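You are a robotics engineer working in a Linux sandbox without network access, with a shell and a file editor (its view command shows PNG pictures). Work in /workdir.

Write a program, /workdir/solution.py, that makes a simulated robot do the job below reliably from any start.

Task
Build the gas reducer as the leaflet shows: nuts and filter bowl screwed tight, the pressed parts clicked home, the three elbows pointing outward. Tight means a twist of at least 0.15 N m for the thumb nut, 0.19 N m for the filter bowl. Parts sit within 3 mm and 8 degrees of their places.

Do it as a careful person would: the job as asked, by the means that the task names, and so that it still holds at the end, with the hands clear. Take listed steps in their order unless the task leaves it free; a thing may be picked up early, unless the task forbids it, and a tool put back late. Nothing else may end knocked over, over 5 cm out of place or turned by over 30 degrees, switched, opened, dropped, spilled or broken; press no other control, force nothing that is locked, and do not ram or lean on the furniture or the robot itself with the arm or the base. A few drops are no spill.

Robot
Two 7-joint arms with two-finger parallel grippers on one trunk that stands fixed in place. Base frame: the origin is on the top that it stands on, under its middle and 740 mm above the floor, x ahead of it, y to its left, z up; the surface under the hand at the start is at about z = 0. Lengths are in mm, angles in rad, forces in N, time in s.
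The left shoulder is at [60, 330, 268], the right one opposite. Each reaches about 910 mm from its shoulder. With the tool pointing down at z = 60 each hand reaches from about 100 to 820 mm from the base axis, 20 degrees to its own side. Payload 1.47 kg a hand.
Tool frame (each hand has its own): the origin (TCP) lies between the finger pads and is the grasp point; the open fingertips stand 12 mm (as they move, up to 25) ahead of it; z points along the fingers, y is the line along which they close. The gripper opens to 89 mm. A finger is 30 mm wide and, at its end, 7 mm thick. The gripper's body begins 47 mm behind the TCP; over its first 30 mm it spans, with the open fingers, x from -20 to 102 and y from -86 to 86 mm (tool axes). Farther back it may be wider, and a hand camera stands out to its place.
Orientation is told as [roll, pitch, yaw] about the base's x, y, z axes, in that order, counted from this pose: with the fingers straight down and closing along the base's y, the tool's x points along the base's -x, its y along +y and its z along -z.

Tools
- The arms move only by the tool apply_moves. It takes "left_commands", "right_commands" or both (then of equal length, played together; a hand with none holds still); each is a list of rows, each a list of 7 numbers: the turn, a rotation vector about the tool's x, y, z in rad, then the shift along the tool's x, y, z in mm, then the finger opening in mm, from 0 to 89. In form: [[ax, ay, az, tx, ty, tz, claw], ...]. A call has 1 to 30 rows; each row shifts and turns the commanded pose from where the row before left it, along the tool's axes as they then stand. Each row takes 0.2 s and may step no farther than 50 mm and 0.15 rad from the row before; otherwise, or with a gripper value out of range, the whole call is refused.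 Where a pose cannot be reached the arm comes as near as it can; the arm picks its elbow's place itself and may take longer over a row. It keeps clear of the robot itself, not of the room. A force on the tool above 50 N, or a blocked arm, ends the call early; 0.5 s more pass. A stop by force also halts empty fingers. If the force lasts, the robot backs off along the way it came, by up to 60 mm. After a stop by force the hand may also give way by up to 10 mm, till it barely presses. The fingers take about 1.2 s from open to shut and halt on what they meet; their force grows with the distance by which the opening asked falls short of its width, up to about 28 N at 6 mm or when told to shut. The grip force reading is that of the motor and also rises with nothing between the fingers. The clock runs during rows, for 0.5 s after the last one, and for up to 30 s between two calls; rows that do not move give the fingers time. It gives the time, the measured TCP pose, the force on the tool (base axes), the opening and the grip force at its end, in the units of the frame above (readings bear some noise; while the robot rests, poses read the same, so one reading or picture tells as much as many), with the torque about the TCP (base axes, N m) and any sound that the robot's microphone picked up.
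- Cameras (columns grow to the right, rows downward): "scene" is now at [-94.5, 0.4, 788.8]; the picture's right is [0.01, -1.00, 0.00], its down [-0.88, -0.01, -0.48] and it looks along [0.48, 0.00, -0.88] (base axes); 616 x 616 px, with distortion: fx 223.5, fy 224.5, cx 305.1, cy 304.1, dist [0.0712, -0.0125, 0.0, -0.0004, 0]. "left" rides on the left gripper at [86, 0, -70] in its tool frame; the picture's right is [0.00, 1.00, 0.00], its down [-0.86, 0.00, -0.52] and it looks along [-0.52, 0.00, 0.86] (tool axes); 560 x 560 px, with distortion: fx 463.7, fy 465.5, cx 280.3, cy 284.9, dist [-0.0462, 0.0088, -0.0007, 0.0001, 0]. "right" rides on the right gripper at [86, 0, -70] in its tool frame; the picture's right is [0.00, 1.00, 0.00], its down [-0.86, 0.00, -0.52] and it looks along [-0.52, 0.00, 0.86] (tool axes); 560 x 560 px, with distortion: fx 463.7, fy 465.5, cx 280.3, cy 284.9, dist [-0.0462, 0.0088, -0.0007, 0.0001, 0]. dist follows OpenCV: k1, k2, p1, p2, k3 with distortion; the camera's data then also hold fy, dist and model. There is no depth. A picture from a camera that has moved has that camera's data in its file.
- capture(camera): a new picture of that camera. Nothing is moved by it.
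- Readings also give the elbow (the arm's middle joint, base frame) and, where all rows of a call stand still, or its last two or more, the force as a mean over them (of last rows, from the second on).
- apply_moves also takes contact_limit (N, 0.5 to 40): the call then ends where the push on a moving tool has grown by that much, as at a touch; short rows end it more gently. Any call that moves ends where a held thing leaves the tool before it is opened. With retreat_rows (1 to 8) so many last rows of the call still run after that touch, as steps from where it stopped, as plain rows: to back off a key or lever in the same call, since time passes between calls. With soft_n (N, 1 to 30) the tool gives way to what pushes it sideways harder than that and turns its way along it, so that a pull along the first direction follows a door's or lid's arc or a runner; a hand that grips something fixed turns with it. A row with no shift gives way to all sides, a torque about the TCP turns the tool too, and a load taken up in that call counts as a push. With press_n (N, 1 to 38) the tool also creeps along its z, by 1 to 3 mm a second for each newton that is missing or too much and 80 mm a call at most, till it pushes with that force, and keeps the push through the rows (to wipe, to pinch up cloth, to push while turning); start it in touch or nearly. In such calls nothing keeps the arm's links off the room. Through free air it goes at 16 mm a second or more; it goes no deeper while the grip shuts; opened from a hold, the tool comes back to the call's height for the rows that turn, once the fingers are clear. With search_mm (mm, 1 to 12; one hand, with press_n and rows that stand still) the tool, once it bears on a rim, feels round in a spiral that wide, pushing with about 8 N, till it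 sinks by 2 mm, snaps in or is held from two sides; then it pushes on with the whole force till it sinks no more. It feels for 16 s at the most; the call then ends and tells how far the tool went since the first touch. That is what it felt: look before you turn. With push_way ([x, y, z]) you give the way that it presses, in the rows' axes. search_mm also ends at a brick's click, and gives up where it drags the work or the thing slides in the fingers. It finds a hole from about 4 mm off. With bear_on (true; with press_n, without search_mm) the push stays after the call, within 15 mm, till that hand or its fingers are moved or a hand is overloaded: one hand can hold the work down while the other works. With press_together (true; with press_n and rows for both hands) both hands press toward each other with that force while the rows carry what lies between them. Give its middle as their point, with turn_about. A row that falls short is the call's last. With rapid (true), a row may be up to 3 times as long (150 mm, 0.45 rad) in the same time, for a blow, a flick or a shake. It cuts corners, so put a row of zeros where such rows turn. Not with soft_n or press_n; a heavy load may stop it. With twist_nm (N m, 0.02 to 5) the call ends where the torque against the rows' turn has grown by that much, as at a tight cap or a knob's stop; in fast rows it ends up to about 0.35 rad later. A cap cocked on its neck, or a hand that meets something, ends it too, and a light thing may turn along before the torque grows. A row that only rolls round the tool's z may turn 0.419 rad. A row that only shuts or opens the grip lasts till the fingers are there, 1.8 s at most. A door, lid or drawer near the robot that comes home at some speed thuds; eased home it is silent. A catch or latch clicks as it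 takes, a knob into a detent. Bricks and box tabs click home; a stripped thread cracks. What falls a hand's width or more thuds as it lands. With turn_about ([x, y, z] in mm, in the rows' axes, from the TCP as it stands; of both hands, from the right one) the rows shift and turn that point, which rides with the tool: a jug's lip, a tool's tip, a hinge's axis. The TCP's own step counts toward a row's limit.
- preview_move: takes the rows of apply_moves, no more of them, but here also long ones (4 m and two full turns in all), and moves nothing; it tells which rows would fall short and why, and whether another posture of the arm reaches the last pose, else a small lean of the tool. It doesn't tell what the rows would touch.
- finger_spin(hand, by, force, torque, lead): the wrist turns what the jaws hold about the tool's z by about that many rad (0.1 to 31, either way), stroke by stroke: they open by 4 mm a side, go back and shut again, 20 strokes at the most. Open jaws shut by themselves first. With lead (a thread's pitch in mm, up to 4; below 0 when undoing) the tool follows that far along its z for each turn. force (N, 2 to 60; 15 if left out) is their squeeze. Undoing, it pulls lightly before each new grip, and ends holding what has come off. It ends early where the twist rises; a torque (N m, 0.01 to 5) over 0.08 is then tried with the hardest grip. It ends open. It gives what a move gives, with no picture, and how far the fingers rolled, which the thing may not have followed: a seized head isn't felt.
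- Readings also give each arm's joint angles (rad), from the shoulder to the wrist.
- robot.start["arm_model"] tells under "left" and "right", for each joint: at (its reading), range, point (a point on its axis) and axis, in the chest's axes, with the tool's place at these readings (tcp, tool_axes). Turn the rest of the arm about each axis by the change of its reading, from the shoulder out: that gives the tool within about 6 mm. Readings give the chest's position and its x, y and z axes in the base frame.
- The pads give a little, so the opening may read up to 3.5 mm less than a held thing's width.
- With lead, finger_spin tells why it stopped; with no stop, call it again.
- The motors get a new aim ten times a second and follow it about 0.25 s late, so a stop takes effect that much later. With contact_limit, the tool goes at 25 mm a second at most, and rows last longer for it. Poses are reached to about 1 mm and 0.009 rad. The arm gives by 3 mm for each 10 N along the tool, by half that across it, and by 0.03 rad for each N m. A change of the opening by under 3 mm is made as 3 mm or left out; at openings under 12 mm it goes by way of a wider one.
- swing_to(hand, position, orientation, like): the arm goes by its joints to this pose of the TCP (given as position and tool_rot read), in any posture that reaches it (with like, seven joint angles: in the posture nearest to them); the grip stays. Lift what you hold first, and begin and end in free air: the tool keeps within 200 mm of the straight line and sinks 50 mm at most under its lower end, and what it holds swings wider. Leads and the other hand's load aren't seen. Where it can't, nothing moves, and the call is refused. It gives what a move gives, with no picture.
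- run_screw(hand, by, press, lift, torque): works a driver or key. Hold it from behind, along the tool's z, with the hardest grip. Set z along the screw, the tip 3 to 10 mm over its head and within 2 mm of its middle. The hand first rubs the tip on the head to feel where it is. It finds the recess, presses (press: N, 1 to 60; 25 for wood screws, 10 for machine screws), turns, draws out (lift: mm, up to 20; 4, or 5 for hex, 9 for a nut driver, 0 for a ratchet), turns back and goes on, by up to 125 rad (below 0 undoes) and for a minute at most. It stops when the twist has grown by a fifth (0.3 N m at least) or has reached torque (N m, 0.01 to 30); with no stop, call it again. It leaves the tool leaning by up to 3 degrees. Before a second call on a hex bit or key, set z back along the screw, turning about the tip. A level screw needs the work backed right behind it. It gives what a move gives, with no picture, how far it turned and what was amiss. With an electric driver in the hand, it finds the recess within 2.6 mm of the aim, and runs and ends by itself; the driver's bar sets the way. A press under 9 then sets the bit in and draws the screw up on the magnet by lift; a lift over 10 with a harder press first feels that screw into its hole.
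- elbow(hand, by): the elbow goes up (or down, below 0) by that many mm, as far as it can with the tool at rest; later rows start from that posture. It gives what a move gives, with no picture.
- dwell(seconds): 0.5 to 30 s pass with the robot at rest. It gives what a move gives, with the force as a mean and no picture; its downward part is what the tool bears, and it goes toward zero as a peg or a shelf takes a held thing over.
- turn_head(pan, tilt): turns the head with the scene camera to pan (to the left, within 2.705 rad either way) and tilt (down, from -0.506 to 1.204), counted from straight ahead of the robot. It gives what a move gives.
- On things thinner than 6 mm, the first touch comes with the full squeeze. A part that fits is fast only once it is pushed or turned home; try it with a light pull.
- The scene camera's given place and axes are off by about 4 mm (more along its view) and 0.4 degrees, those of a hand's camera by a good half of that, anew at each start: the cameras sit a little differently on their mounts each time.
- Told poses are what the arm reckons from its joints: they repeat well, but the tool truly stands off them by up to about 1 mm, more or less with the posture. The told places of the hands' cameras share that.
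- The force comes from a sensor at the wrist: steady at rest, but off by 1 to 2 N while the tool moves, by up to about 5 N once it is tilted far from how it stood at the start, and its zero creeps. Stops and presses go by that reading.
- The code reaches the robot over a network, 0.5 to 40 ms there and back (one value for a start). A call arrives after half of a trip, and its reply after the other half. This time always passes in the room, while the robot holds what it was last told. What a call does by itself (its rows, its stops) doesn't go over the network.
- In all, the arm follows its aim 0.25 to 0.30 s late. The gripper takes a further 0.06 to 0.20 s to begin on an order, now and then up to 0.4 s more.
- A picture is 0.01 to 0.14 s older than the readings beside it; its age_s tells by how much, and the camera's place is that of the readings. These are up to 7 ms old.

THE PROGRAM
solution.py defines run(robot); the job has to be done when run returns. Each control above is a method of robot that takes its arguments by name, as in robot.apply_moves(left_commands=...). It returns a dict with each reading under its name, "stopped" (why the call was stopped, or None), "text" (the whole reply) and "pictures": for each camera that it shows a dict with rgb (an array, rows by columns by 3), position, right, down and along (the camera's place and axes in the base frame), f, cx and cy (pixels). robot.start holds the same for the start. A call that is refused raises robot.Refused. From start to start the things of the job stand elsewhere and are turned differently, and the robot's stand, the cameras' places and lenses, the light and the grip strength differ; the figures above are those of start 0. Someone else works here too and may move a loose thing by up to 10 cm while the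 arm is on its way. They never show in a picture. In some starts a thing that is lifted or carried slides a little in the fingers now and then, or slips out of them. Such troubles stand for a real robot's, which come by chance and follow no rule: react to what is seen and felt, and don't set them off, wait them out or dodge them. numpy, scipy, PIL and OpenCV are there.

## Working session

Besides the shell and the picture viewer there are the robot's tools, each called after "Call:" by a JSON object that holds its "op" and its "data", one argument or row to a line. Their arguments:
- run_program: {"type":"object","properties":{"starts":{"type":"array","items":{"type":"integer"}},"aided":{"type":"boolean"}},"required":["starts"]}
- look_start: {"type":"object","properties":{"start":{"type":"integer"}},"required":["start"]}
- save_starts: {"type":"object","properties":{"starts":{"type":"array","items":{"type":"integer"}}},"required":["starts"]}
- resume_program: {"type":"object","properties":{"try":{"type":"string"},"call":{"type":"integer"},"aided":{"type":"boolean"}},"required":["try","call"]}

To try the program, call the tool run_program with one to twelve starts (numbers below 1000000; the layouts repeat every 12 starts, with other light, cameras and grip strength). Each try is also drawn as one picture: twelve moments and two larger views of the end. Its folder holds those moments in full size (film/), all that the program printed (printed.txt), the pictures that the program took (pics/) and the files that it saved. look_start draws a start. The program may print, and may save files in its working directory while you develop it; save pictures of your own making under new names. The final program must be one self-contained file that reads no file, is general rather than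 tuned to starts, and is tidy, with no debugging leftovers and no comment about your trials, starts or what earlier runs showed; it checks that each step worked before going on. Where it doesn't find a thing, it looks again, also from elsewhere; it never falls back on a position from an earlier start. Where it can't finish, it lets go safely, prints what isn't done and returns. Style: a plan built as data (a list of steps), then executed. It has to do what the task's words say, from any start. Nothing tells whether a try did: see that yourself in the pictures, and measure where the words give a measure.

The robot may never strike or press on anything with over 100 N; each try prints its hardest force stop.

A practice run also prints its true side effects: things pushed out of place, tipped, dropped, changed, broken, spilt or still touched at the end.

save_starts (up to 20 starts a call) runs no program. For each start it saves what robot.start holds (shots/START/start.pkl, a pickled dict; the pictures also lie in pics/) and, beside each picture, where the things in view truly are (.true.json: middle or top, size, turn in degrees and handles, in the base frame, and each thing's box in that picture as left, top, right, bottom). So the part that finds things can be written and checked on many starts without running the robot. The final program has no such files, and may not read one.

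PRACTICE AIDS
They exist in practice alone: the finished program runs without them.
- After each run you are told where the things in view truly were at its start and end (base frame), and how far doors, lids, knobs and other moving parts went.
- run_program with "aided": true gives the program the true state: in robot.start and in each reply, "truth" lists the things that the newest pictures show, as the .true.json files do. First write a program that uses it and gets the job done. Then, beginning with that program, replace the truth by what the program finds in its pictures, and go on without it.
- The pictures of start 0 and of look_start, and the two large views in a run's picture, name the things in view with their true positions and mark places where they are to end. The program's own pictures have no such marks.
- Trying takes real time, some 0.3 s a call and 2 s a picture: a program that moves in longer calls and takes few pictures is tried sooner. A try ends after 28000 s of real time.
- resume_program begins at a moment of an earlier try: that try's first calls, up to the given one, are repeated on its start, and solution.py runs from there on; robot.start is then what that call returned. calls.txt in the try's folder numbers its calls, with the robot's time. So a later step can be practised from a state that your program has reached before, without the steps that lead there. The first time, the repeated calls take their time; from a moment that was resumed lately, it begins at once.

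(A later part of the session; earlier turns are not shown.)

Call:
{"op": "run_program", "data": {
  "starts": [72,73,74,75,76,77,78,79,80,81],
  "aided": true
}}

```text
start 72: the program ran to its end; ended at 4486 s after 1973 calls; force stops 0; side effects: none; picture: runs/034_start72/film.png
truly, at the start (base frame, mm): valve pin middle [209.0, 298.0, 7.0], turned 27.0 degrees; valve lever middle [279.0, 156.0, 4.0], turned 0.0 degrees; diaphragm middle [293.0, 343.0, 11.0], turned -23.0 degrees; main spring middle [122.0, 28.0, 15.0], turned 141.0 degrees; spring seat middle [405.0, 202.0, 7.0], turned 21.0 degrees; reducer cover middle [482.0, 302.0, 27.0], turned 124.0 degrees; filter element middle [466.0, -63.0, 13.0], turned -42.0 degrees; ring magnet middle [277.0, 230.0, 5.0], turned -80.0 degrees; thumb nut middle [482.0, -165.0, 7.0], turned -111.0 degrees; thumb nut middle [194.0, -399.0, 7.0], turned 75.0 degrees; thumb nut middle [147.0, -79.0, 7.0], turned -150.0 degrees; thumb nut middle [363.0, -329.0, 7.0], turned 129.0 degrees; adjuster cap middle [427.0, -161.0, 7.0], turned -120.0 degrees; filter bowl middle [202.0, 18.0, 19.0], turned 166.0 degrees; water elbow middle [475.0, -340.0, 9.0], turned 113.0 degrees; water elbow middle [378.0, -392.0, 9.0], turned 137.0 degrees
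truly, at the end (base frame, mm): reducer cover middle [346.0, 0.0, 86.0], turned 90.0 degrees; thumb nut middle [384.0, 39.0, 73.0], turned -116.0 degrees; thumb nut middle [384.0, -39.0, 73.0], turned 158.0 degrees; thumb nut middle [306.0, -39.0, 73.0], turned 122.0 degrees; thumb nut middle [306.0, 39.0, 73.0], turned 107.0 degrees; adjuster cap middle [346.0, 0.0, 111.0], turned -125.0 degrees; filter bowl middle [345.0, 88.0, 57.0], turned 121.0 degrees; water elbow middle [323.0, -90.0, 49.0], turned -92.0 degrees; water elbow middle [367.0, -90.0, 49.0], turned -88.0 degrees; gas elbow middle [263.0, 0.0, 49.0], turned -91.0 degrees; temperature sensor middle [417.0, -17.0, 50.0], turned 176.0 degrees; inlet bung middle [417.0, 19.0, 45.0], turned -72.0 degrees
INJECT temperature sensor bring 1 36 [-238. -131.  160.]
temperature sensor: slip
INJECT diaphragm bring 5 15 [ 31. 148. 162.]
diaphragm: slip
INJECT main spring bring 0 6 [-82.  -8. 119.]
main spring: slip
INJECT cover bring 0 10 [126. 219. 158.]
cover: slip
INJECT thumb nut bring 1 4 [-39. -39. 118.]
thumb nut: slip over its place
thumb nut: the thumb nut does not show in its place
INJECT thumb nut bring 7 10 [-177. -100.   99.]
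thumb nut: slip
INJECT adjuster cap bring 4 7 [ -1.  -1. 157.]
adjuster cap: slip over its place
adjuster cap: the adjuster cap does not show in its place
INJECT filter bowl pick 2 4 [-132.   16.   93.]
filter bowl: slip
INJECT gas elbow bring 15 22 [-78. -13. 166.]
gas elbow: slip over its place
gas elbow: the gas elbow does not show in its place
water elbow: the water elbow is no longer where it was
INJECT water elbow pick 2 4 [  98. -404.   92.]
water elbow: slip
water elbow: the fingers met something over the water elbow
water elbow: the fingers met something over the water elbow
failed: []
real 5277s, in calls 4138s, pictures 415

start 73: the program ran to its end; ended at 2689 s after 1120 calls; force stops 0; side effects: none; picture: runs/034_start73/film.png
truly, at the start (base frame, mm): diaphragm middle [392.0, 482.0, 11.0], turned 158.0 degrees; spring seat middle [472.0, 268.0, 7.0], turned -164.0 degrees; reducer cover middle [257.0, 421.0, 27.0], turned -173.0 degrees; filter element middle [467.0, 200.0, 13.0], turned -158.0 degrees; ring magnet middle [469.0, 312.0, 5.0], turned -173.0 degrees; thumb nut middle [463.0, 42.0, 7.0], turned -22.0 degrees; thumb nut middle [478.0, -144.0, 7.0], turned -14.0 degrees; thumb nut middle [368.0, -21.0, 7.0], turned -154.0 degrees; adjuster cap middle [347.0, -214.0, 7.0], turned -1.0 degrees; filter bowl middle [446.0, 382.0, 19.0], turned 83.0 degrees; water elbow middle [153.0, 38.0, 9.0], turned 75.0 degrees; water elbow middle [359.0, -173.0, 9.0], turned -71.0 degrees; gas elbow middle [174.0, -197.0, 8.0], turned -6.0 degrees; temperature sensor middle [362.0, 43.0, 8.0], turned -31.0 degrees; inlet bung middle [133.0, 237.0, 9.0], turned 152.0 degrees; leaflet middle [620.0, 192.0, 133.0], turned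 -93.0 degrees
truly, at the end (base frame, mm): reducer cover middle [346.0, 200.0, 86.0], turned 180.0 degrees; thumb nut middle [306.0, 239.0, 73.0], turned 81.0 degrees; thumb nut middle [384.0, 239.0, 73.0], turned -55.0 degrees; thumb nut middle [384.0, 161.0, 73.0], turned -22.0 degrees; thumb nut middle [306.0, 161.0, 73.0], turned -160.0 degrees; adjuster cap middle [346.0, 200.0, 111.0], turned 89.0 degrees; filter bowl middle [345.0, 288.0, 57.0], turned 34.0 degrees; water elbow middle [367.0, 110.0, 49.0], turned -89.0 degrees; water elbow middle [323.0, 110.0, 49.0], turned -92.0 degrees; gas elbow middle [263.0, 200.0, 49.0], turned -89.0 degrees; temperature sensor middle [417.0, 183.0, 50.0], turned -137.0 degrees; inlet bung middle [417.0, 219.0, 44.0], turned 77.0 degrees
INJECT cover bring 1 6 [ 73. 334. 112.]
cover: slip
INJECT thumb nut bring 1 8 [ -49. -242.   98.]
thumb nut: slip
INJECT thumb nut pick 1 4 [ 134. -342.   94.]
thumb nut: slip
INJECT filter element bring 4 8 [  0.  87. 127.]
filter element: slip over its place
filter element: the filter element does not show in its place
INJECT water elbow bring 3 32 [-137. -165.  145.]
water elbow: slip
failed: []
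real 3174s, in calls 2708s, pictures 233

start 74: the program ran to its end; ended at 3572 s after 1495 calls; force stops 0; side effects: none; picture: runs/034_start74/film.png
truly, at the start (base frame, mm): valve pin middle [371.0, 149.0, 7.0], turned -117.0 degrees; valve lever middle [233.0, 196.0, 4.0], turned 89.0 degrees; diaphragm middle [113.0, 215.0, 11.0], turned 148.0 degrees; main spring middle [262.0, 451.0, 15.0], turned -22.0 degrees; spring seat middle [402.0, 219.0, 7.0], turned 108.0 degrees; reducer cover middle [286.0, 334.0, 27.0], turned -92.0 degrees; filter element middle [210.0, 132.0, 13.0], turned -57.0 degrees; ring magnet middle [197.0, 32.0, 5.0], turned 129.0 degrees; thumb nut middle [127.0, 45.0, 7.0], turned 8.0 degrees; thumb nut middle [188.0, -105.0, 7.0], turned -28.0 degrees; thumb nut middle [469.0, -87.0, 7.0], turned 152.0 degrees; thumb nut middle [106.0, -61.0, 7.0], turned 163.0 degrees; adjuster cap middle [460.0, 181.0, 7.0], turned 158.0 degrees; filter bowl middle [520.0, 277.0, 19.0], turned 161.0 degrees; water elbow middle [486.0, -331.0, 9.0], turned -69.0 degrees; water elbow middle [437.0, -148.0, 9.0], turned -151.0 degrees
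truly, at the end (base frame, mm): reducer cover middle [346.0, 0.0, 86.0], turned -90.0 degrees; thumb nut middle [306.0, 39.0, 73.0], turned 65.0 degrees; thumb nut middle [306.0, -39.0, 73.0], turned -81.0 degrees; thumb nut middle [384.0, 39.0, 73.0], turned 150.0 degrees; thumb nut middle [384.0, -39.0, 73.0], turned 143.0 degrees; filter bowl middle [345.0, 88.0, 57.0], turned 11.0 degrees; water elbow middle [323.0, -90.0, 49.0], turned -89.0 degrees; water elbow middle [367.0, -90.0, 49.0], turned -88.0 degrees; gas elbow middle [263.0, 0.0, 49.0], turned -89.0 degrees; temperature sensor middle [417.0, -17.0, 50.0], turned -142.0 degrees; inlet bung middle [417.0, 18.0, 45.0], turned -73.0 degrees
INJECT valve pin bring 0 8 [ 16.  76. 152.]
valve pin: slip
INJECT valve lever bring 27 29 [ -0.  13. 100.]
valve lever: slip over its place
INJECT main spring bring 4 15 [ 56. 263. 118.]
main spring: slip
INJECT spring seat bring 4 7 [ -0.  -0. 134.]
spring seat: slip over its place
spring seat: the spring seat does not show in its place
INJECT thumb nut bring 0 10 [-130.   28.  119.]
thumb nut: slip
INJECT thumb nut pick 3 4 [-158. -105.   95.]
thumb nut: slip
INJECT thumb nut pick 1 4 [-197.   79.   94.]
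thumb nut: slip
thumb nut: the thumb nut slipped out of the fingers
thumb nut: the thumb nut slipped out of the fingers
INJECT adjuster cap bring 4 7 [ -1.  -1. 154.]
adjuster cap: slip over its place
adjuster cap: the adjuster cap does not show in its place
adjuster cap: the adjuster cap cannot be reached from above
adjuster cap: the adjuster cap cannot be reached from above
adjuster cap: the adjuster cap cannot be reached from above
adjuster cap: the adjuster cap cannot be reached from above
adjuster cap: the adjuster cap cannot be reached from above
FAILED adjuster cap
INJECT filter element bring 0 4 [  0.  87. 126.]
filter element: slip over its place
filter element: the filter element does not show in its place
INJECT water elbow pick 3 4 [ 127. -336.   92.]
water elbow: slip
failed: ['adjuster cap']
real 4252s, in calls 3279s, pictures 324

start 75: the program ran to its end; ended at 2781 s after 1141 calls; force stops 0; side effects: none; picture: runs/034_start75/film.png
truly, at the start (base frame, mm): valve pin middle [387.0, 286.0, 7.0], turned -27.0 degrees; valve lever middle [175.0, 300.0, 4.0], turned 175.0 degrees; main spring middle [466.0, 154.0, 15.0], turned 151.0 degrees; spring seat middle [337.0, 313.0, 7.0], turned -76.0 degrees; reducer cover middle [358.0, 522.0, 27.0], turned -62.0 degrees; filter element middle [368.0, 387.0, 13.0], turned 39.0 degrees; ring magnet middle [435.0, 313.0, 5.0], turned -144.0 degrees; thumb nut middle [363.0, -229.0, 7.0], turned -166.0 degrees; thumb nut middle [368.0, -79.0, 7.0], turned 166.0 degrees; thumb nut middle [347.0, -312.0, 7.0], turned 166.0 degrees; thumb nut middle [372.0, -130.0, 7.0], turned -100.0 degrees; adjuster cap middle [477.0, 51.0, 7.0], turned 84.0 degrees; filter bowl middle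 [472.0, 421.0, 19.0], turned 179.0 degrees; water elbow middle [147.0, -139.0, 9.0], turned -121.0 degrees; water elbow middle [439.0, -77.0, 9.0], turned -119.0 degrees; gas elbow middle [160.0, 91.0, 8.0], turned 50.0 degrees
truly, at the end (base frame, mm): reducer cover middle [345.0, 100.0, 86.0], turned -90.0 degrees; thumb nut middle [306.0, 139.0, 73.0], turned 170.0 degrees; thumb nut middle [384.0, 139.0, 73.0], turned 159.0 degrees; thumb nut middle [384.0, 61.0, 73.0], turned 160.0 degrees; thumb nut middle [306.0, 61.0, 73.0], turned -112.0 degrees; adjuster cap middle [345.0, 100.0, 111.0], turned 95.0 degrees; filter bowl middle [345.0, 188.0, 57.0], turned -45.0 degrees; water elbow middle [147.0, -139.0, 9.0], turned -121.0 degrees; water elbow middle [238.0, -18.0, 9.0], turned -1.0 degrees; gas elbow middle [263.0, 100.0, 49.0], turned -91.0 degrees; temperature sensor middle [417.0, 83.0, 50.0], turned -161.0 degrees; inlet bung middle [417.0, 119.0, 45.0], turned 5.0 degrees
INJECT inlet bung bring 0 15 [-191. -103.   91.]
inlet bung: slip
INJECT valve lever bring 10 20 [-16.  72. 156.]
valve lever: slip
INJECT main spring bring 2 5 [ -1.  -1. 129.]
main spring: slip over its place
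main spring: the main spring does not show in its place
INJECT cover bring 4 13 [ 75. 190. 157.]
cover: slip
INJECT thumb nut bring 0 5 [-22. -75. 114.]
thumb nut: slip
filter bowl: the filter bowl slipped out of the fingers
filter bowl: the filter bowl slipped out of the fingers
INJECT gas elbow bring 4 16 [-137.   -9.  116.]
gas elbow: slip
INJECT water elbow bring 5 18 [  62. -130.  144.]
water elbow: slip
water elbow: the right arm finds no way to its side
water elbow: the right arm finds no way to its side
water elbow: the right arm finds no way to its side
water elbow: the right arm finds no way to its side
water elbow: the right arm finds no way to its side
FAILED water elbow
the right arm finds no way to its side
water elbow: the right arm finds no way to its side
water elbow: the right arm finds no way to its side
water elbow: the right arm finds no way to its side
water elbow: the right arm finds no way to its side
water elbow: the right arm finds no way to its side
water elbow: the right arm finds no way to its side
FAILED water elbow
the right arm finds no way to its side
the right arm finds no way to its side
failed: ['water elbow', 'water elbow']
real 3377s, in calls 2700s, pictures 239

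start 76: the program ran to its end; ended at 4976 s after 2184 calls; force stops 0; side effects: none; picture: runs/034_start76/film.png
truly, at the start (base frame, mm): valve pin middle [431.0, 526.0, 7.0], turned 172.0 degrees; valve lever middle [262.0, 381.0, 4.0], turned 83.0 degrees; diaphragm middle [254.0, 494.0, 11.0], turned 110.0 degrees; main spring middle [195.0, 83.0, 15.0], turned 133.0 degrees; spring seat middle [164.0, 558.0, 7.0], turned 165.0 degrees; reducer cover middle [341.0, 652.0, 27.0], turned 143.0 degrees; filter element middle [154.0, 441.0, 13.0], turned -13.0 degrees; ring magnet middle [437.0, 438.0, 5.0], turned -14.0 degrees; thumb nut middle [373.0, -151.0, 7.0], turned 161.0 degrees; thumb nut middle [191.0, -210.0, 7.0], turned 102.0 degrees; thumb nut middle [370.0, 32.0, 7.0], turned -48.0 degrees; thumb nut middle [457.0, 120.0, 7.0], turned 31.0 degrees; adjuster cap middle [442.0, -44.0, 7.0], turned -32.0 degrees; filter bowl middle [370.0, 413.0, 19.0], turned -35.0 degrees; water elbow middle [180.0, -27.0, 9.0], turned 83.0 degrees; water elbow middle [229.0, 168.0, 9.0], turned -84.0 degrees
truly, at the end (base frame, mm): reducer cover middle [345.0, 199.0, 86.0], turned 90.0 degrees; thumb nut middle [306.0, 239.0, 73.0], turned -7.0 degrees; thumb nut middle [384.0, 161.0, 73.0], turned 96.0 degrees; thumb nut middle [306.0, 161.0, 73.0], turned 103.0 degrees; thumb nut middle [384.0, 239.0, 73.0], turned 150.0 degrees; adjuster cap middle [345.0, 199.0, 111.0], turned -32.0 degrees; filter bowl middle [345.0, 288.0, 57.0], turned -172.0 degrees; water elbow middle [367.0, 110.0, 49.0], turned -90.0 degrees; water elbow middle [324.0, 110.0, 49.0], turned -85.0 degrees; gas elbow middle [263.0, 200.0, 49.0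], turned -91.0 degrees; temperature sensor middle [417.0, 183.0, 50.0], turned 158.0 degrees; inlet bung middle [417.0, 219.0, 45.0], turned 71.0 degrees
INJECT temperature sensor bring 10 14 [ 83. -35. 111.]
temperature sensor: slip over its place
temperature sensor: the temperature sensor does not show in its place
INJECT valve lever bring 9 30 [-74. 163. 155.]
valve lever: slip
INJECT main spring bring 2 6 [ -0.  -0. 130.]
main spring: slip over its place
main spring: the main spring does not show in its place
main spring: the part could not be brought to its place
INJECT spring seat bring 1 12 [-39. 259. 115.]
spring seat: slip
spring seat: the spring seat slipped out of the fingers
spring seat: the spring seat slipped out of the fingers
INJECT thumb nut bring 0 14 [ 99. -49. 118.]
thumb nut: slip
thumb nut: the thumb nut slipped out of the fingers
INJECT thumb nut pick 1 4 [  24. -168.   94.]
thumb nut: slip
thumb nut: the thumb nut slipped out of the fingers
thumb nut: something is in the way on the table
thumb nut: the thumb nut slipped out of the fingers
INJECT thumb nut bring 8 15 [-19.  13. 168.]
thumb nut: slip over its place
thumb nut: the thumb nut does not show in its place
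INJECT ring magnet bring 0 6 [ 44. 137. 118.]
ring magnet: slip
INJECT filter bowl pick 2 4 [ 11. 225.  98.]
filter bowl: slip
gas elbow: the gas elbow slipped out of the fingers
INJECT water elbow bring 1 15 [-176. -208.   94.]
water elbow: slip
INJECT water elbow bring 0 14 [ -71. -153.  107.]
water elbow: slip
water elbow: the water elbow sits askew in the fingers
failed: []
real 5934s, in calls 4522s, pictures 468

start 77: the program ran to its end; ended at 5736 s after 2689 calls; force stops 0; side effects: none; picture: runs/034_start77/film.png
truly, at the start (base frame, mm): valve pin middle [381.0, 525.0, 7.0], turned -158.0 degrees; valve lever middle [145.0, 152.0, 4.0], turned 97.0 degrees; diaphragm middle [225.0, 335.0, 11.0], turned -92.0 degrees; main spring middle [227.0, 487.0, 15.0], turned -41.0 degrees; reducer cover middle [356.0, 420.0, 27.0], turned 167.0 degrees; filter element middle [413.0, 290.0, 13.0], turned -147.0 degrees; ring magnet middle [294.0, 280.0, 5.0], turned -150.0 degrees; thumb nut middle [513.0, -201.0, 7.0], turned 16.0 degrees; thumb nut middle [185.0, 72.0, 7.0], turned -101.0 degrees; thumb nut middle [435.0, -71.0, 7.0], turned -61.0 degrees; thumb nut middle [357.0, -295.0, 7.0], turned 59.0 degrees; adjuster cap middle [145.0, -164.0, 7.0], turned -155.0 degrees; filter bowl middle [475.0, 425.0, 19.0], turned -13.0 degrees; water elbow middle [136.0, -42.0, 9.0], turned -56.0 degrees; water elbow middle [439.0, -185.0, 9.0], turned 108.0 degrees; gas elbow middle [367.0, -199.0, 8.0], turned 159.0 degrees
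truly, at the end (base frame, mm): reducer cover middle [345.0, 100.0, 86.0], turned 180.0 degrees; thumb nut middle [306.0, 139.0, 73.0], turned -144.0 degrees; thumb nut middle [384.0, 139.0, 73.0], turned -75.0 degrees; thumb nut middle [306.0, 61.0, 73.0], turned 50.0 degrees; adjuster cap middle [345.0, 100.0, 111.0], turned -156.0 degrees; filter bowl middle [345.0, 188.0, 57.0], turned 104.0 degrees; water elbow middle [323.0, 10.0, 49.0], turned -89.0 degrees; water elbow middle [367.0, 10.0, 49.0], turned -90.0 degrees; gas elbow middle [263.0, 100.0, 49.0], turned -91.0 degrees; temperature sensor middle [417.0, 83.0, 50.0], turned 42.0 degrees; inlet bung middle [417.0, 119.0, 45.0], turned 23.0 degrees
INJECT inlet bung bring 1 12 [-195. -103.   90.]
inlet bung: slip
INJECT temperature sensor bring 6 8 [-180. -195.   93.]
temperature sensor: slip
INJECT valve pin bring 9 15 [ -2.  12. 149.]
valve pin: slip over its place
valve pin: the valve pin does not show in its place
valve pin: no grip was found for the valve pin
INJECT valve lever bring 0 30 [-188.   35.  156.]
valve lever: slip
INJECT diaphragm bring 0 12 [-70. 198. 162.]
diaphragm: slip
INJECT thumb nut bring 5 10 [ 40.  39. 143.]
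thumb nut: slip over its place
thumb nut: the thumb nut does not show in its place
INJECT thumb nut bring 0 13 [  41. -337.  116.]
thumb nut: slip
thumb nut: the thumb nut slipped out of the fingers over its place
thumb nut: the thumb nut does not show in its place
thumb nut: no thumb nut is to be seen
thumb nut: no thumb nut is to be seen
thumb nut: no thumb nut is to be seen
thumb nut: no thumb nut is to be seen
thumb nut: the thumb nut cannot be reached from above
thumb nut: no thumb nut is to be seen
FAILED thumb nut
INJECT filter element bring 2 4 [  0.  87. 128.]
filter element: slip over its place
filter element: the filter element does not show in its place
INJECT ring magnet bring 1 4 [ -1.  87. 121.]
ring magnet: slip over its place
ring magnet: the ring magnet does not show in its place
INJECT filter bowl pick 3 4 [114. 328.  95.]
filter bowl: slip
INJECT gas elbow pick 3 4 [  28. -284.   92.]
gas elbow: slip
gas elbow: the right arm fell short
INJECT water elbow pick 3 4 [-215. -128.   92.]
water elbow: slip
failed: ['thumb nut']
real 6331s, in calls 4978s, pictures 616

start 78: the program ran to its end; ended at 7569 s after 3549 calls; force stops 0; side effects: red bowl on the floor; picture: runs/034_start78/film.png
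truly, at the start (base frame, mm): valve lever middle [97.0, 220.0, 4.0], turned -69.0 degrees; diaphragm middle [142.0, 127.0, 11.0], turned 129.0 degrees; main spring middle [386.0, -187.0, 15.0], turned 12.0 degrees; spring seat middle [33.0, 189.0, 7.0], turned -140.0 degrees; reducer cover middle [328.0, 413.0, 27.0], turned -25.0 degrees; filter element middle [357.0, 218.0, 13.0], turned 23.0 degrees; ring magnet middle [522.0, 264.0, 5.0], turned -71.0 degrees; thumb nut middle [428.0, -229.0, 7.0], turned -84.0 degrees; thumb nut middle [521.0, -306.0, 7.0], turned 123.0 degrees; thumb nut middle [418.0, -286.0, 7.0], turned -175.0 degrees; thumb nut middle [134.0, -1.0, 7.0], turned -20.0 degrees; adjuster cap middle [519.0, -362.0, 7.0], turned -65.0 degrees; filter bowl middle [475.0, 117.0, 19.0], turned 113.0 degrees; water elbow middle [385.0, -364.0, 9.0], turned 23.0 degrees; water elbow middle [351.0, -292.0, 9.0], turned -139.0 degrees; gas elbow middle [189.0, -399.0, 8.0], turned 4.0 degrees
truly, at the end (base frame, mm): diaphragm middle [345.0, 1.0, 65.0], turned 176.0 degrees; main spring middle [345.0, 0.0, 73.0], turned -22.0 degrees; spring seat middle [345.0, -1.0, 90.0], turned -172.0 degrees; reducer cover middle [403.0, 60.0, 68.0], turned -28.0 degrees; filter element middle [345.0, 88.0, 51.0], turned 23.0 degrees; ring magnet middle [345.0, 88.0, 69.0], turned -72.0 degrees; thumb nut middle [427.0, -230.0, 7.0], turned -82.0 degrees; thumb nut middle [521.0, -306.0, 7.0], turned 123.0 degrees; thumb nut middle [418.0, -286.0, 7.0], turned -175.0 degrees; thumb nut middle [134.0, -1.0, 7.0], turned -20.0 degrees; adjuster cap middle [519.0, -362.0, 7.0], turned -65.0 degrees; water elbow middle [324.0, -90.0, 49.0], turned -87.0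 degrees; water elbow middle [367.0, -90.0, 49.0], turned -89.0 degrees; gas elbow middle [263.0, 0.0, 49.0], turned -91.0 degrees; temperature sensor middle [417.0, -17.0, 50.0], turned -163.0 degrees
INJECT inlet bung bring 27 34 [ 90.  -1. 145.]
inlet bung: slip over its place
inlet bung: the inlet bung does not show in its place
INJECT valve pin bring 3 17 [ 26. 178. 152.]
valve pin: slip
INJECT diaphragm pick 2 4 [-202.  127.   98.]
diaphragm: slip
INJECT main spring bring 0 6 [ 30. -73. 128.]
main spring: slip
INJECT spring seat bring 5 10 [-19.  27. 133.]
spring seat: slip over its place
spring seat: the spring seat does not show in its place
INJECT cover bring 12 14 [ -2.   0. 156.]
cover: slip over its place
cover: the cover does not show in its place
cover: the cover is no longer where it was
cover: the cover is no longer where it was
cover: the cover is no longer where it was
cover: the fingers did not close on the cover as they should
cover: the cover is no longer where it was
FAILED cover
INJECT filter bowl bring 7 17 [ 42.  96. 185.]
filter bowl: slip
filter bowl: no filter bowl is to be seen
filter bowl: no filter bowl is to be seen
filter bowl: no filter bowl is to be seen
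filter bowl: no filter bowl is to be seen
filter bowl: no filter bowl is to be seen
FAILED filter bowl
INJECT gas elbow bring 4 33 [ -98. -382.  212.]
gas elbow: slip
gas elbow: the gas elbow slipped out of the fingers
failed: ['cover', 'filter bowl']
real 11828s, in calls 6312s, pictures 808

start 79: the program ran to its end; ended at 4185 s after 1715 calls; force stops 0; side effects: none; picture: runs/034_start79/film.png
truly, at the start (base frame, mm): valve pin middle [376.0, 339.0, 7.0], turned 37.0 degrees; valve lever middle [355.0, 282.0, 4.0], turned 11.0 degrees; diaphragm middle [293.0, 415.0, 11.0], turned 30.0 degrees; main spring middle [424.0, 549.0, 15.0], turned 50.0 degrees; spring seat middle [427.0, 310.0, 7.0], turned 3.0 degrees; reducer cover middle [545.0, 422.0, 27.0], turned -178.0 degrees; filter element middle [200.0, 89.0, 13.0], turned 81.0 degrees; ring magnet middle [152.0, 301.0, 5.0], turned -90.0 degrees; thumb nut middle [401.0, -268.0, 7.0], turned -23.0 degrees; thumb nut middle [481.0, 32.0, 7.0], turned 161.0 degrees; thumb nut middle [387.0, -109.0, 7.0], turned -127.0 degrees; thumb nut middle [372.0, -372.0, 7.0], turned -156.0 degrees; adjuster cap middle [260.0, -280.0, 7.0], turned -161.0 degrees; filter bowl middle [218.0, 234.0, 19.0], turned 52.0 degrees; water elbow middle [426.0, -165.0, 9.0], turned 50.0 degrees; water elbow middle [521.0, -208.0, 9.0], turned 51.0 degrees
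truly, at the end (base frame, mm): diaphragm middle [243.0, 359.0, 13.0], turned 96.0 degrees; main spring middle [424.0, 549.0, 15.0], turned 50.0 degrees; spring seat middle [427.0, 310.0, 7.0], turned 3.0 degrees; reducer cover middle [345.0, 100.0, 86.0], turned -180.0 degrees; thumb nut middle [306.0, 139.0, 73.0], turned -40.0 degrees; thumb nut middle [384.0, 139.0, 73.0], turned 150.0 degrees; thumb nut middle [306.0, 61.0, 73.0], turned -140.0 degrees; thumb nut middle [384.0, 61.0, 73.0], turned -170.0 degrees; adjuster cap middle [345.0, 100.0, 111.0], turned -162.0 degrees; filter bowl middle [345.0, 188.0, 57.0], turned -73.0 degrees; water elbow middle [367.0, 10.0, 49.0], turned -88.0 degrees; water elbow middle [323.0, 10.0, 49.0], turned -88.0 degrees; gas elbow middle [263.0, 100.0, 49.0], turned -91.0 degrees; temperature sensor middle [417.0, 83.0, 50.0], turned -162.0 degrees; inlet bung middle [417.0, 119.0, 44.0], turned -22.0 degrees
inlet bung: the inlet bung is no longer where it was
INJECT inlet bung bring 5 7 [  92. -170.   92.]
inlet bung: slip
INJECT temperature sensor bring 8 17 [  84. -140.  111.]
temperature sensor: slip
temperature sensor: the temperature sensor slipped out of the fingers
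diaphragm: the diaphragm slipped out of the fingers
diaphragm: the diaphragm cannot be reached from above
diaphragm: the diaphragm cannot be reached from above
diaphragm: the diaphragm cannot be reached from above
diaphragm: the diaphragm cannot be reached from above
diaphragm: the diaphragm cannot be reached from above
FAILED diaphragm
INJECT thumb nut bring 3 16 [  75. -206.  167.]
thumb nut: slip
INJECT filter element bring 0 9 [-82.  16. 176.]
filter element: slip
INJECT ring magnet pick 3 5 [-140.  185.   96.]
ring magnet: slip
INJECT filter bowl bring 7 18 [-49.  96. 185.]
filter bowl: slip
INJECT gas elbow bring 2 8 [  24. -191.   91.]
gas elbow: slip
gas elbow: the part could not be brought to its place
INJECT water elbow bring 7 25 [ 129. -209.  146.]
water elbow: slip
failed: ['diaphragm']
real 5397s, in calls 3786s, pictures 352

start 80: the program ran to its end; ended at 3885 s after 1646 calls; force stops 0; side effects: none; picture: runs/034_start80/film.png
truly, at the start (base frame, mm): valve pin middle [480.0, 212.0, 7.0], turned 0.0 degrees; valve lever middle [177.0, 362.0, 4.0], turned -131.0 degrees; diaphragm middle [217.0, 479.0, 11.0], turned -118.0 degrees; main spring middle [217.0, 628.0, 15.0], turned -164.0 degrees; spring seat middle [358.0, 420.0, 7.0], turned 88.0 degrees; reducer cover middle [418.0, 520.0, 27.0], turned -80.0 degrees; filter element middle [463.0, 291.0, 13.0], turned -76.0 degrees; ring magnet middle [399.0, 367.0, 5.0], turned -12.0 degrees; thumb nut middle [63.0, 164.0, 7.0], turned -51.0 degrees; thumb nut middle [361.0, -123.0, 7.0], turned -69.0 degrees; thumb nut middle [375.0, -78.0, 7.0], turned -91.0 degrees; thumb nut middle [360.0, 11.0, 7.0], turned 91.0 degrees; adjuster cap middle [408.0, -155.0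, 7.0], turned 20.0 degrees; filter bowl middle [556.0, 485.0, 19.0], turned -88.0 degrees; water elbow middle [141.0, -77.0, 9.0], turned 87.0 degrees; water elbow middle [182.0, 198.0, 9.0], turned 174.0 degrees
truly, at the end (base frame, mm): reducer cover middle [346.0, 200.0, 86.0], turned -180.0 degrees; thumb nut middle [306.0, 161.0, 73.0], turned -63.0 degrees; thumb nut middle [384.0, 161.0, 73.0], turned -79.0 degrees; thumb nut middle [306.0, 239.0, 73.0], turned -170.0 degrees; thumb nut middle [384.0, 239.0, 73.0], turned 89.0 degrees; adjuster cap middle [346.0, 200.0, 111.0], turned 158.0 degrees; filter bowl middle [345.0, 288.0, 57.0], turned -74.0 degrees; water elbow middle [323.0, 110.0, 49.0], turned -87.0 degrees; water elbow middle [367.0, 110.0, 49.0], turned -89.0 degrees; gas elbow middle [263.0, 200.0, 49.0], turned -91.0 degrees; temperature sensor middle [417.0, 183.0, 50.0], turned 45.0 degrees; inlet bung middle [417.0, 219.0, 44.0], turned 106.0 degrees
INJECT inlet bung bring 6 32 [-69. -59. 143.]
inlet bung: slip
INJECT temperature sensor bring 15 28 [-14. -25. 160.]
temperature sensor: slip
INJECT valve lever bring 9 13 [  1.  16. 105.]
valve lever: slip over its place
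valve lever: the valve lever does not show in its place
valve lever: the valve lever slipped out of the fingers
valve lever: the valve lever slipped out of the fingers
INJECT diaphragm bring 0 13 [-75. 245. 161.]
diaphragm: slip
INJECT main spring pick 2 4 [-127.  429.  101.]
main spring: slip
INJECT spring seat bring 5 7 [  0.  -0. 134.]
spring seat: slip over its place
spring seat: the spring seat does not show in its place
spring seat: the spring seat slipped out of the fingers
INJECT cover pick 3 4 [ 73. 320. 109.]
cover: slip
thumb nut: the thumb nut slipped out of the fingers
INJECT adjuster cap bring 5 12 [  52. -111.  157.]
adjuster cap: slip
INJECT filter bowl bring 2 29 [185. 249. 133.]
filter bowl: slip
INJECT gas elbow bring 0 22 [ 113. -398.  165.]
gas elbow: slip
gas elbow: the gas elbow stands askew
INJECT water elbow pick 4 4 [-189. -277.   92.]
water elbow: slip
failed: []
real 4870s, in calls 3621s, pictures 343

start 81: the program ran to its end; ended at 2737 s after 1454 calls; force stops 0; side effects: red seat on the floor; picture: runs/034_start81/film.png
truly, at the start (base frame, mm): valve pin middle [344.0, 345.0, 7.0], turned 179.0 degrees; valve lever middle [387.0, 261.0, 4.0], turned -89.0 degrees; main spring middle [147.0, 108.0, 15.0], turned 16.0 degrees; spring seat middle [191.0, 257.0, 7.0], turned 177.0 degrees; reducer cover middle [450.0, 483.0, 27.0], turned 87.0 degrees; filter element middle [269.0, 301.0, 13.0], turned -74.0 degrees; ring magnet middle [211.0, 157.0, 5.0], turned 125.0 degrees; thumb nut middle [475.0, 98.0, 7.0], turned 177.0 degrees; thumb nut middle [511.0, -314.0, 7.0], turned -95.0 degrees; thumb nut middle [360.0, -108.0, 7.0], turned -96.0 degrees; thumb nut middle [28.0, -134.0, 7.0], turned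 58.0 degrees; adjuster cap middle [149.0, 6.0, 7.0], turned 122.0 degrees; filter bowl middle [471.0, -2.0, 19.0], turned 146.0 degrees; water elbow middle [453.0, -87.0, 9.0], turned 10.0 degrees; water elbow middle [327.0, -24.0, 12.0], turned 80.0 degrees; gas elbow middle [193.0, -316.0, 8.0], turned 25.0 degrees
truly, at the end (base frame, mm): diaphragm middle [345.0, 100.0, 65.0], turned 32.0 degrees; main spring middle [345.0, 101.0, 73.0], turned 16.0 degrees; spring seat middle [-439.0, -396.0, -727.0], turned 27.0 degrees; reducer cover middle [450.0, 483.0, 27.0], turned 87.0 degrees; filter element middle [269.0, 301.0, 13.0], turned -74.0 degrees; ring magnet middle [211.0, 157.0, 5.0], turned 125.0 degrees; thumb nut middle [475.0, 98.0, 7.0], turned 177.0 degrees; thumb nut middle [511.0, -314.0, 7.0], turned -95.0 degrees; thumb nut middle [360.0, -108.0, 7.0], turned -96.0 degrees; thumb nut middle [28.0, -134.0, 7.0], turned 58.0 degrees; adjuster cap middle [149.0, 6.0, 7.0], turned 122.0 degrees; filter bowl middle [471.0, -2.0, 19.0], turned 146.0 degrees; water elbow middle [367.0, 10.0, 49.0], turned -90.0 degrees; water elbow middle [323.0, 10.0, 49.0], turned -91.0 degrees; gas elbow middle [263.0, 100.0, 49.0], turned -90.0 degrees; temperature sensor middle [417.0, 83.0, 50.0], turned 42.0 degrees
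INJECT temperature sensor pick 1 4 [  48. -131.   93.]
temperature sensor: slip
INJECT valve pin bring 2 10 [ 21.  93. 152.]
valve pin: slip
INJECT valve lever pick 1 4 [ 42. 171.  91.]
valve lever: slip
INJECT diaphragm bring 6 18 [  6. 222. 162.]
diaphragm: slip
INJECT spring seat bring 3 6 [  1.   0. 137.]
spring seat: slip over its place
spring seat: the spring seat does not show in its place
spring seat: no spring seat is to be seen
spring seat: the right arm finds no way to its side
spring seat: the right arm finds no way to its side
spring seat: the right arm finds no way to its side
spring seat: the right arm finds no way to its side
FAILED spring seat
the right arm finds no way to its side
cover: the right arm finds no way to its side
cover: the right arm finds no way to its side
cover: the right arm finds no way to its side
cover: the right arm finds no way to its side
cover: the right arm finds no way to its side
cover: the right arm finds no way to its side
FAILED cover
the right arm finds no way to its side
filter element: the right arm finds no way to its side
filter element: the right arm finds no way to its side
filter element: the right arm finds no way to its side
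filter element: the right arm finds no way to its side
filter element: the right arm finds no way to its side
filter element: the right arm finds no way to its side
FAILED filter element
the right arm finds no way to its side
filter bowl: the right arm finds no way to its side
filter bowl: the right arm finds no way to its side
filter bowl: the right arm finds no way to its side
filter bowl: the right arm finds no way to its side
filter bowl: the right arm finds no way to its side
filter bowl: the right arm finds no way to its side
FAILED filter bowl
the right arm finds no way to its side
INJECT gas elbow bring 11 17 [  78. -323.   95.]
gas elbow: slip
gas elbow: the gas elbow slipped out of the fingers
INJECT water elbow bring 9 17 [  73. -259.   91.]
water elbow: slip
INJECT water elbow pick 3 4 [   4. -323.   90.]
water elbow: slip
failed: ['spring seat', 'cover', 'filter element', 'filter bowl']
real 3217s, in calls 2186s, pictures 306
```

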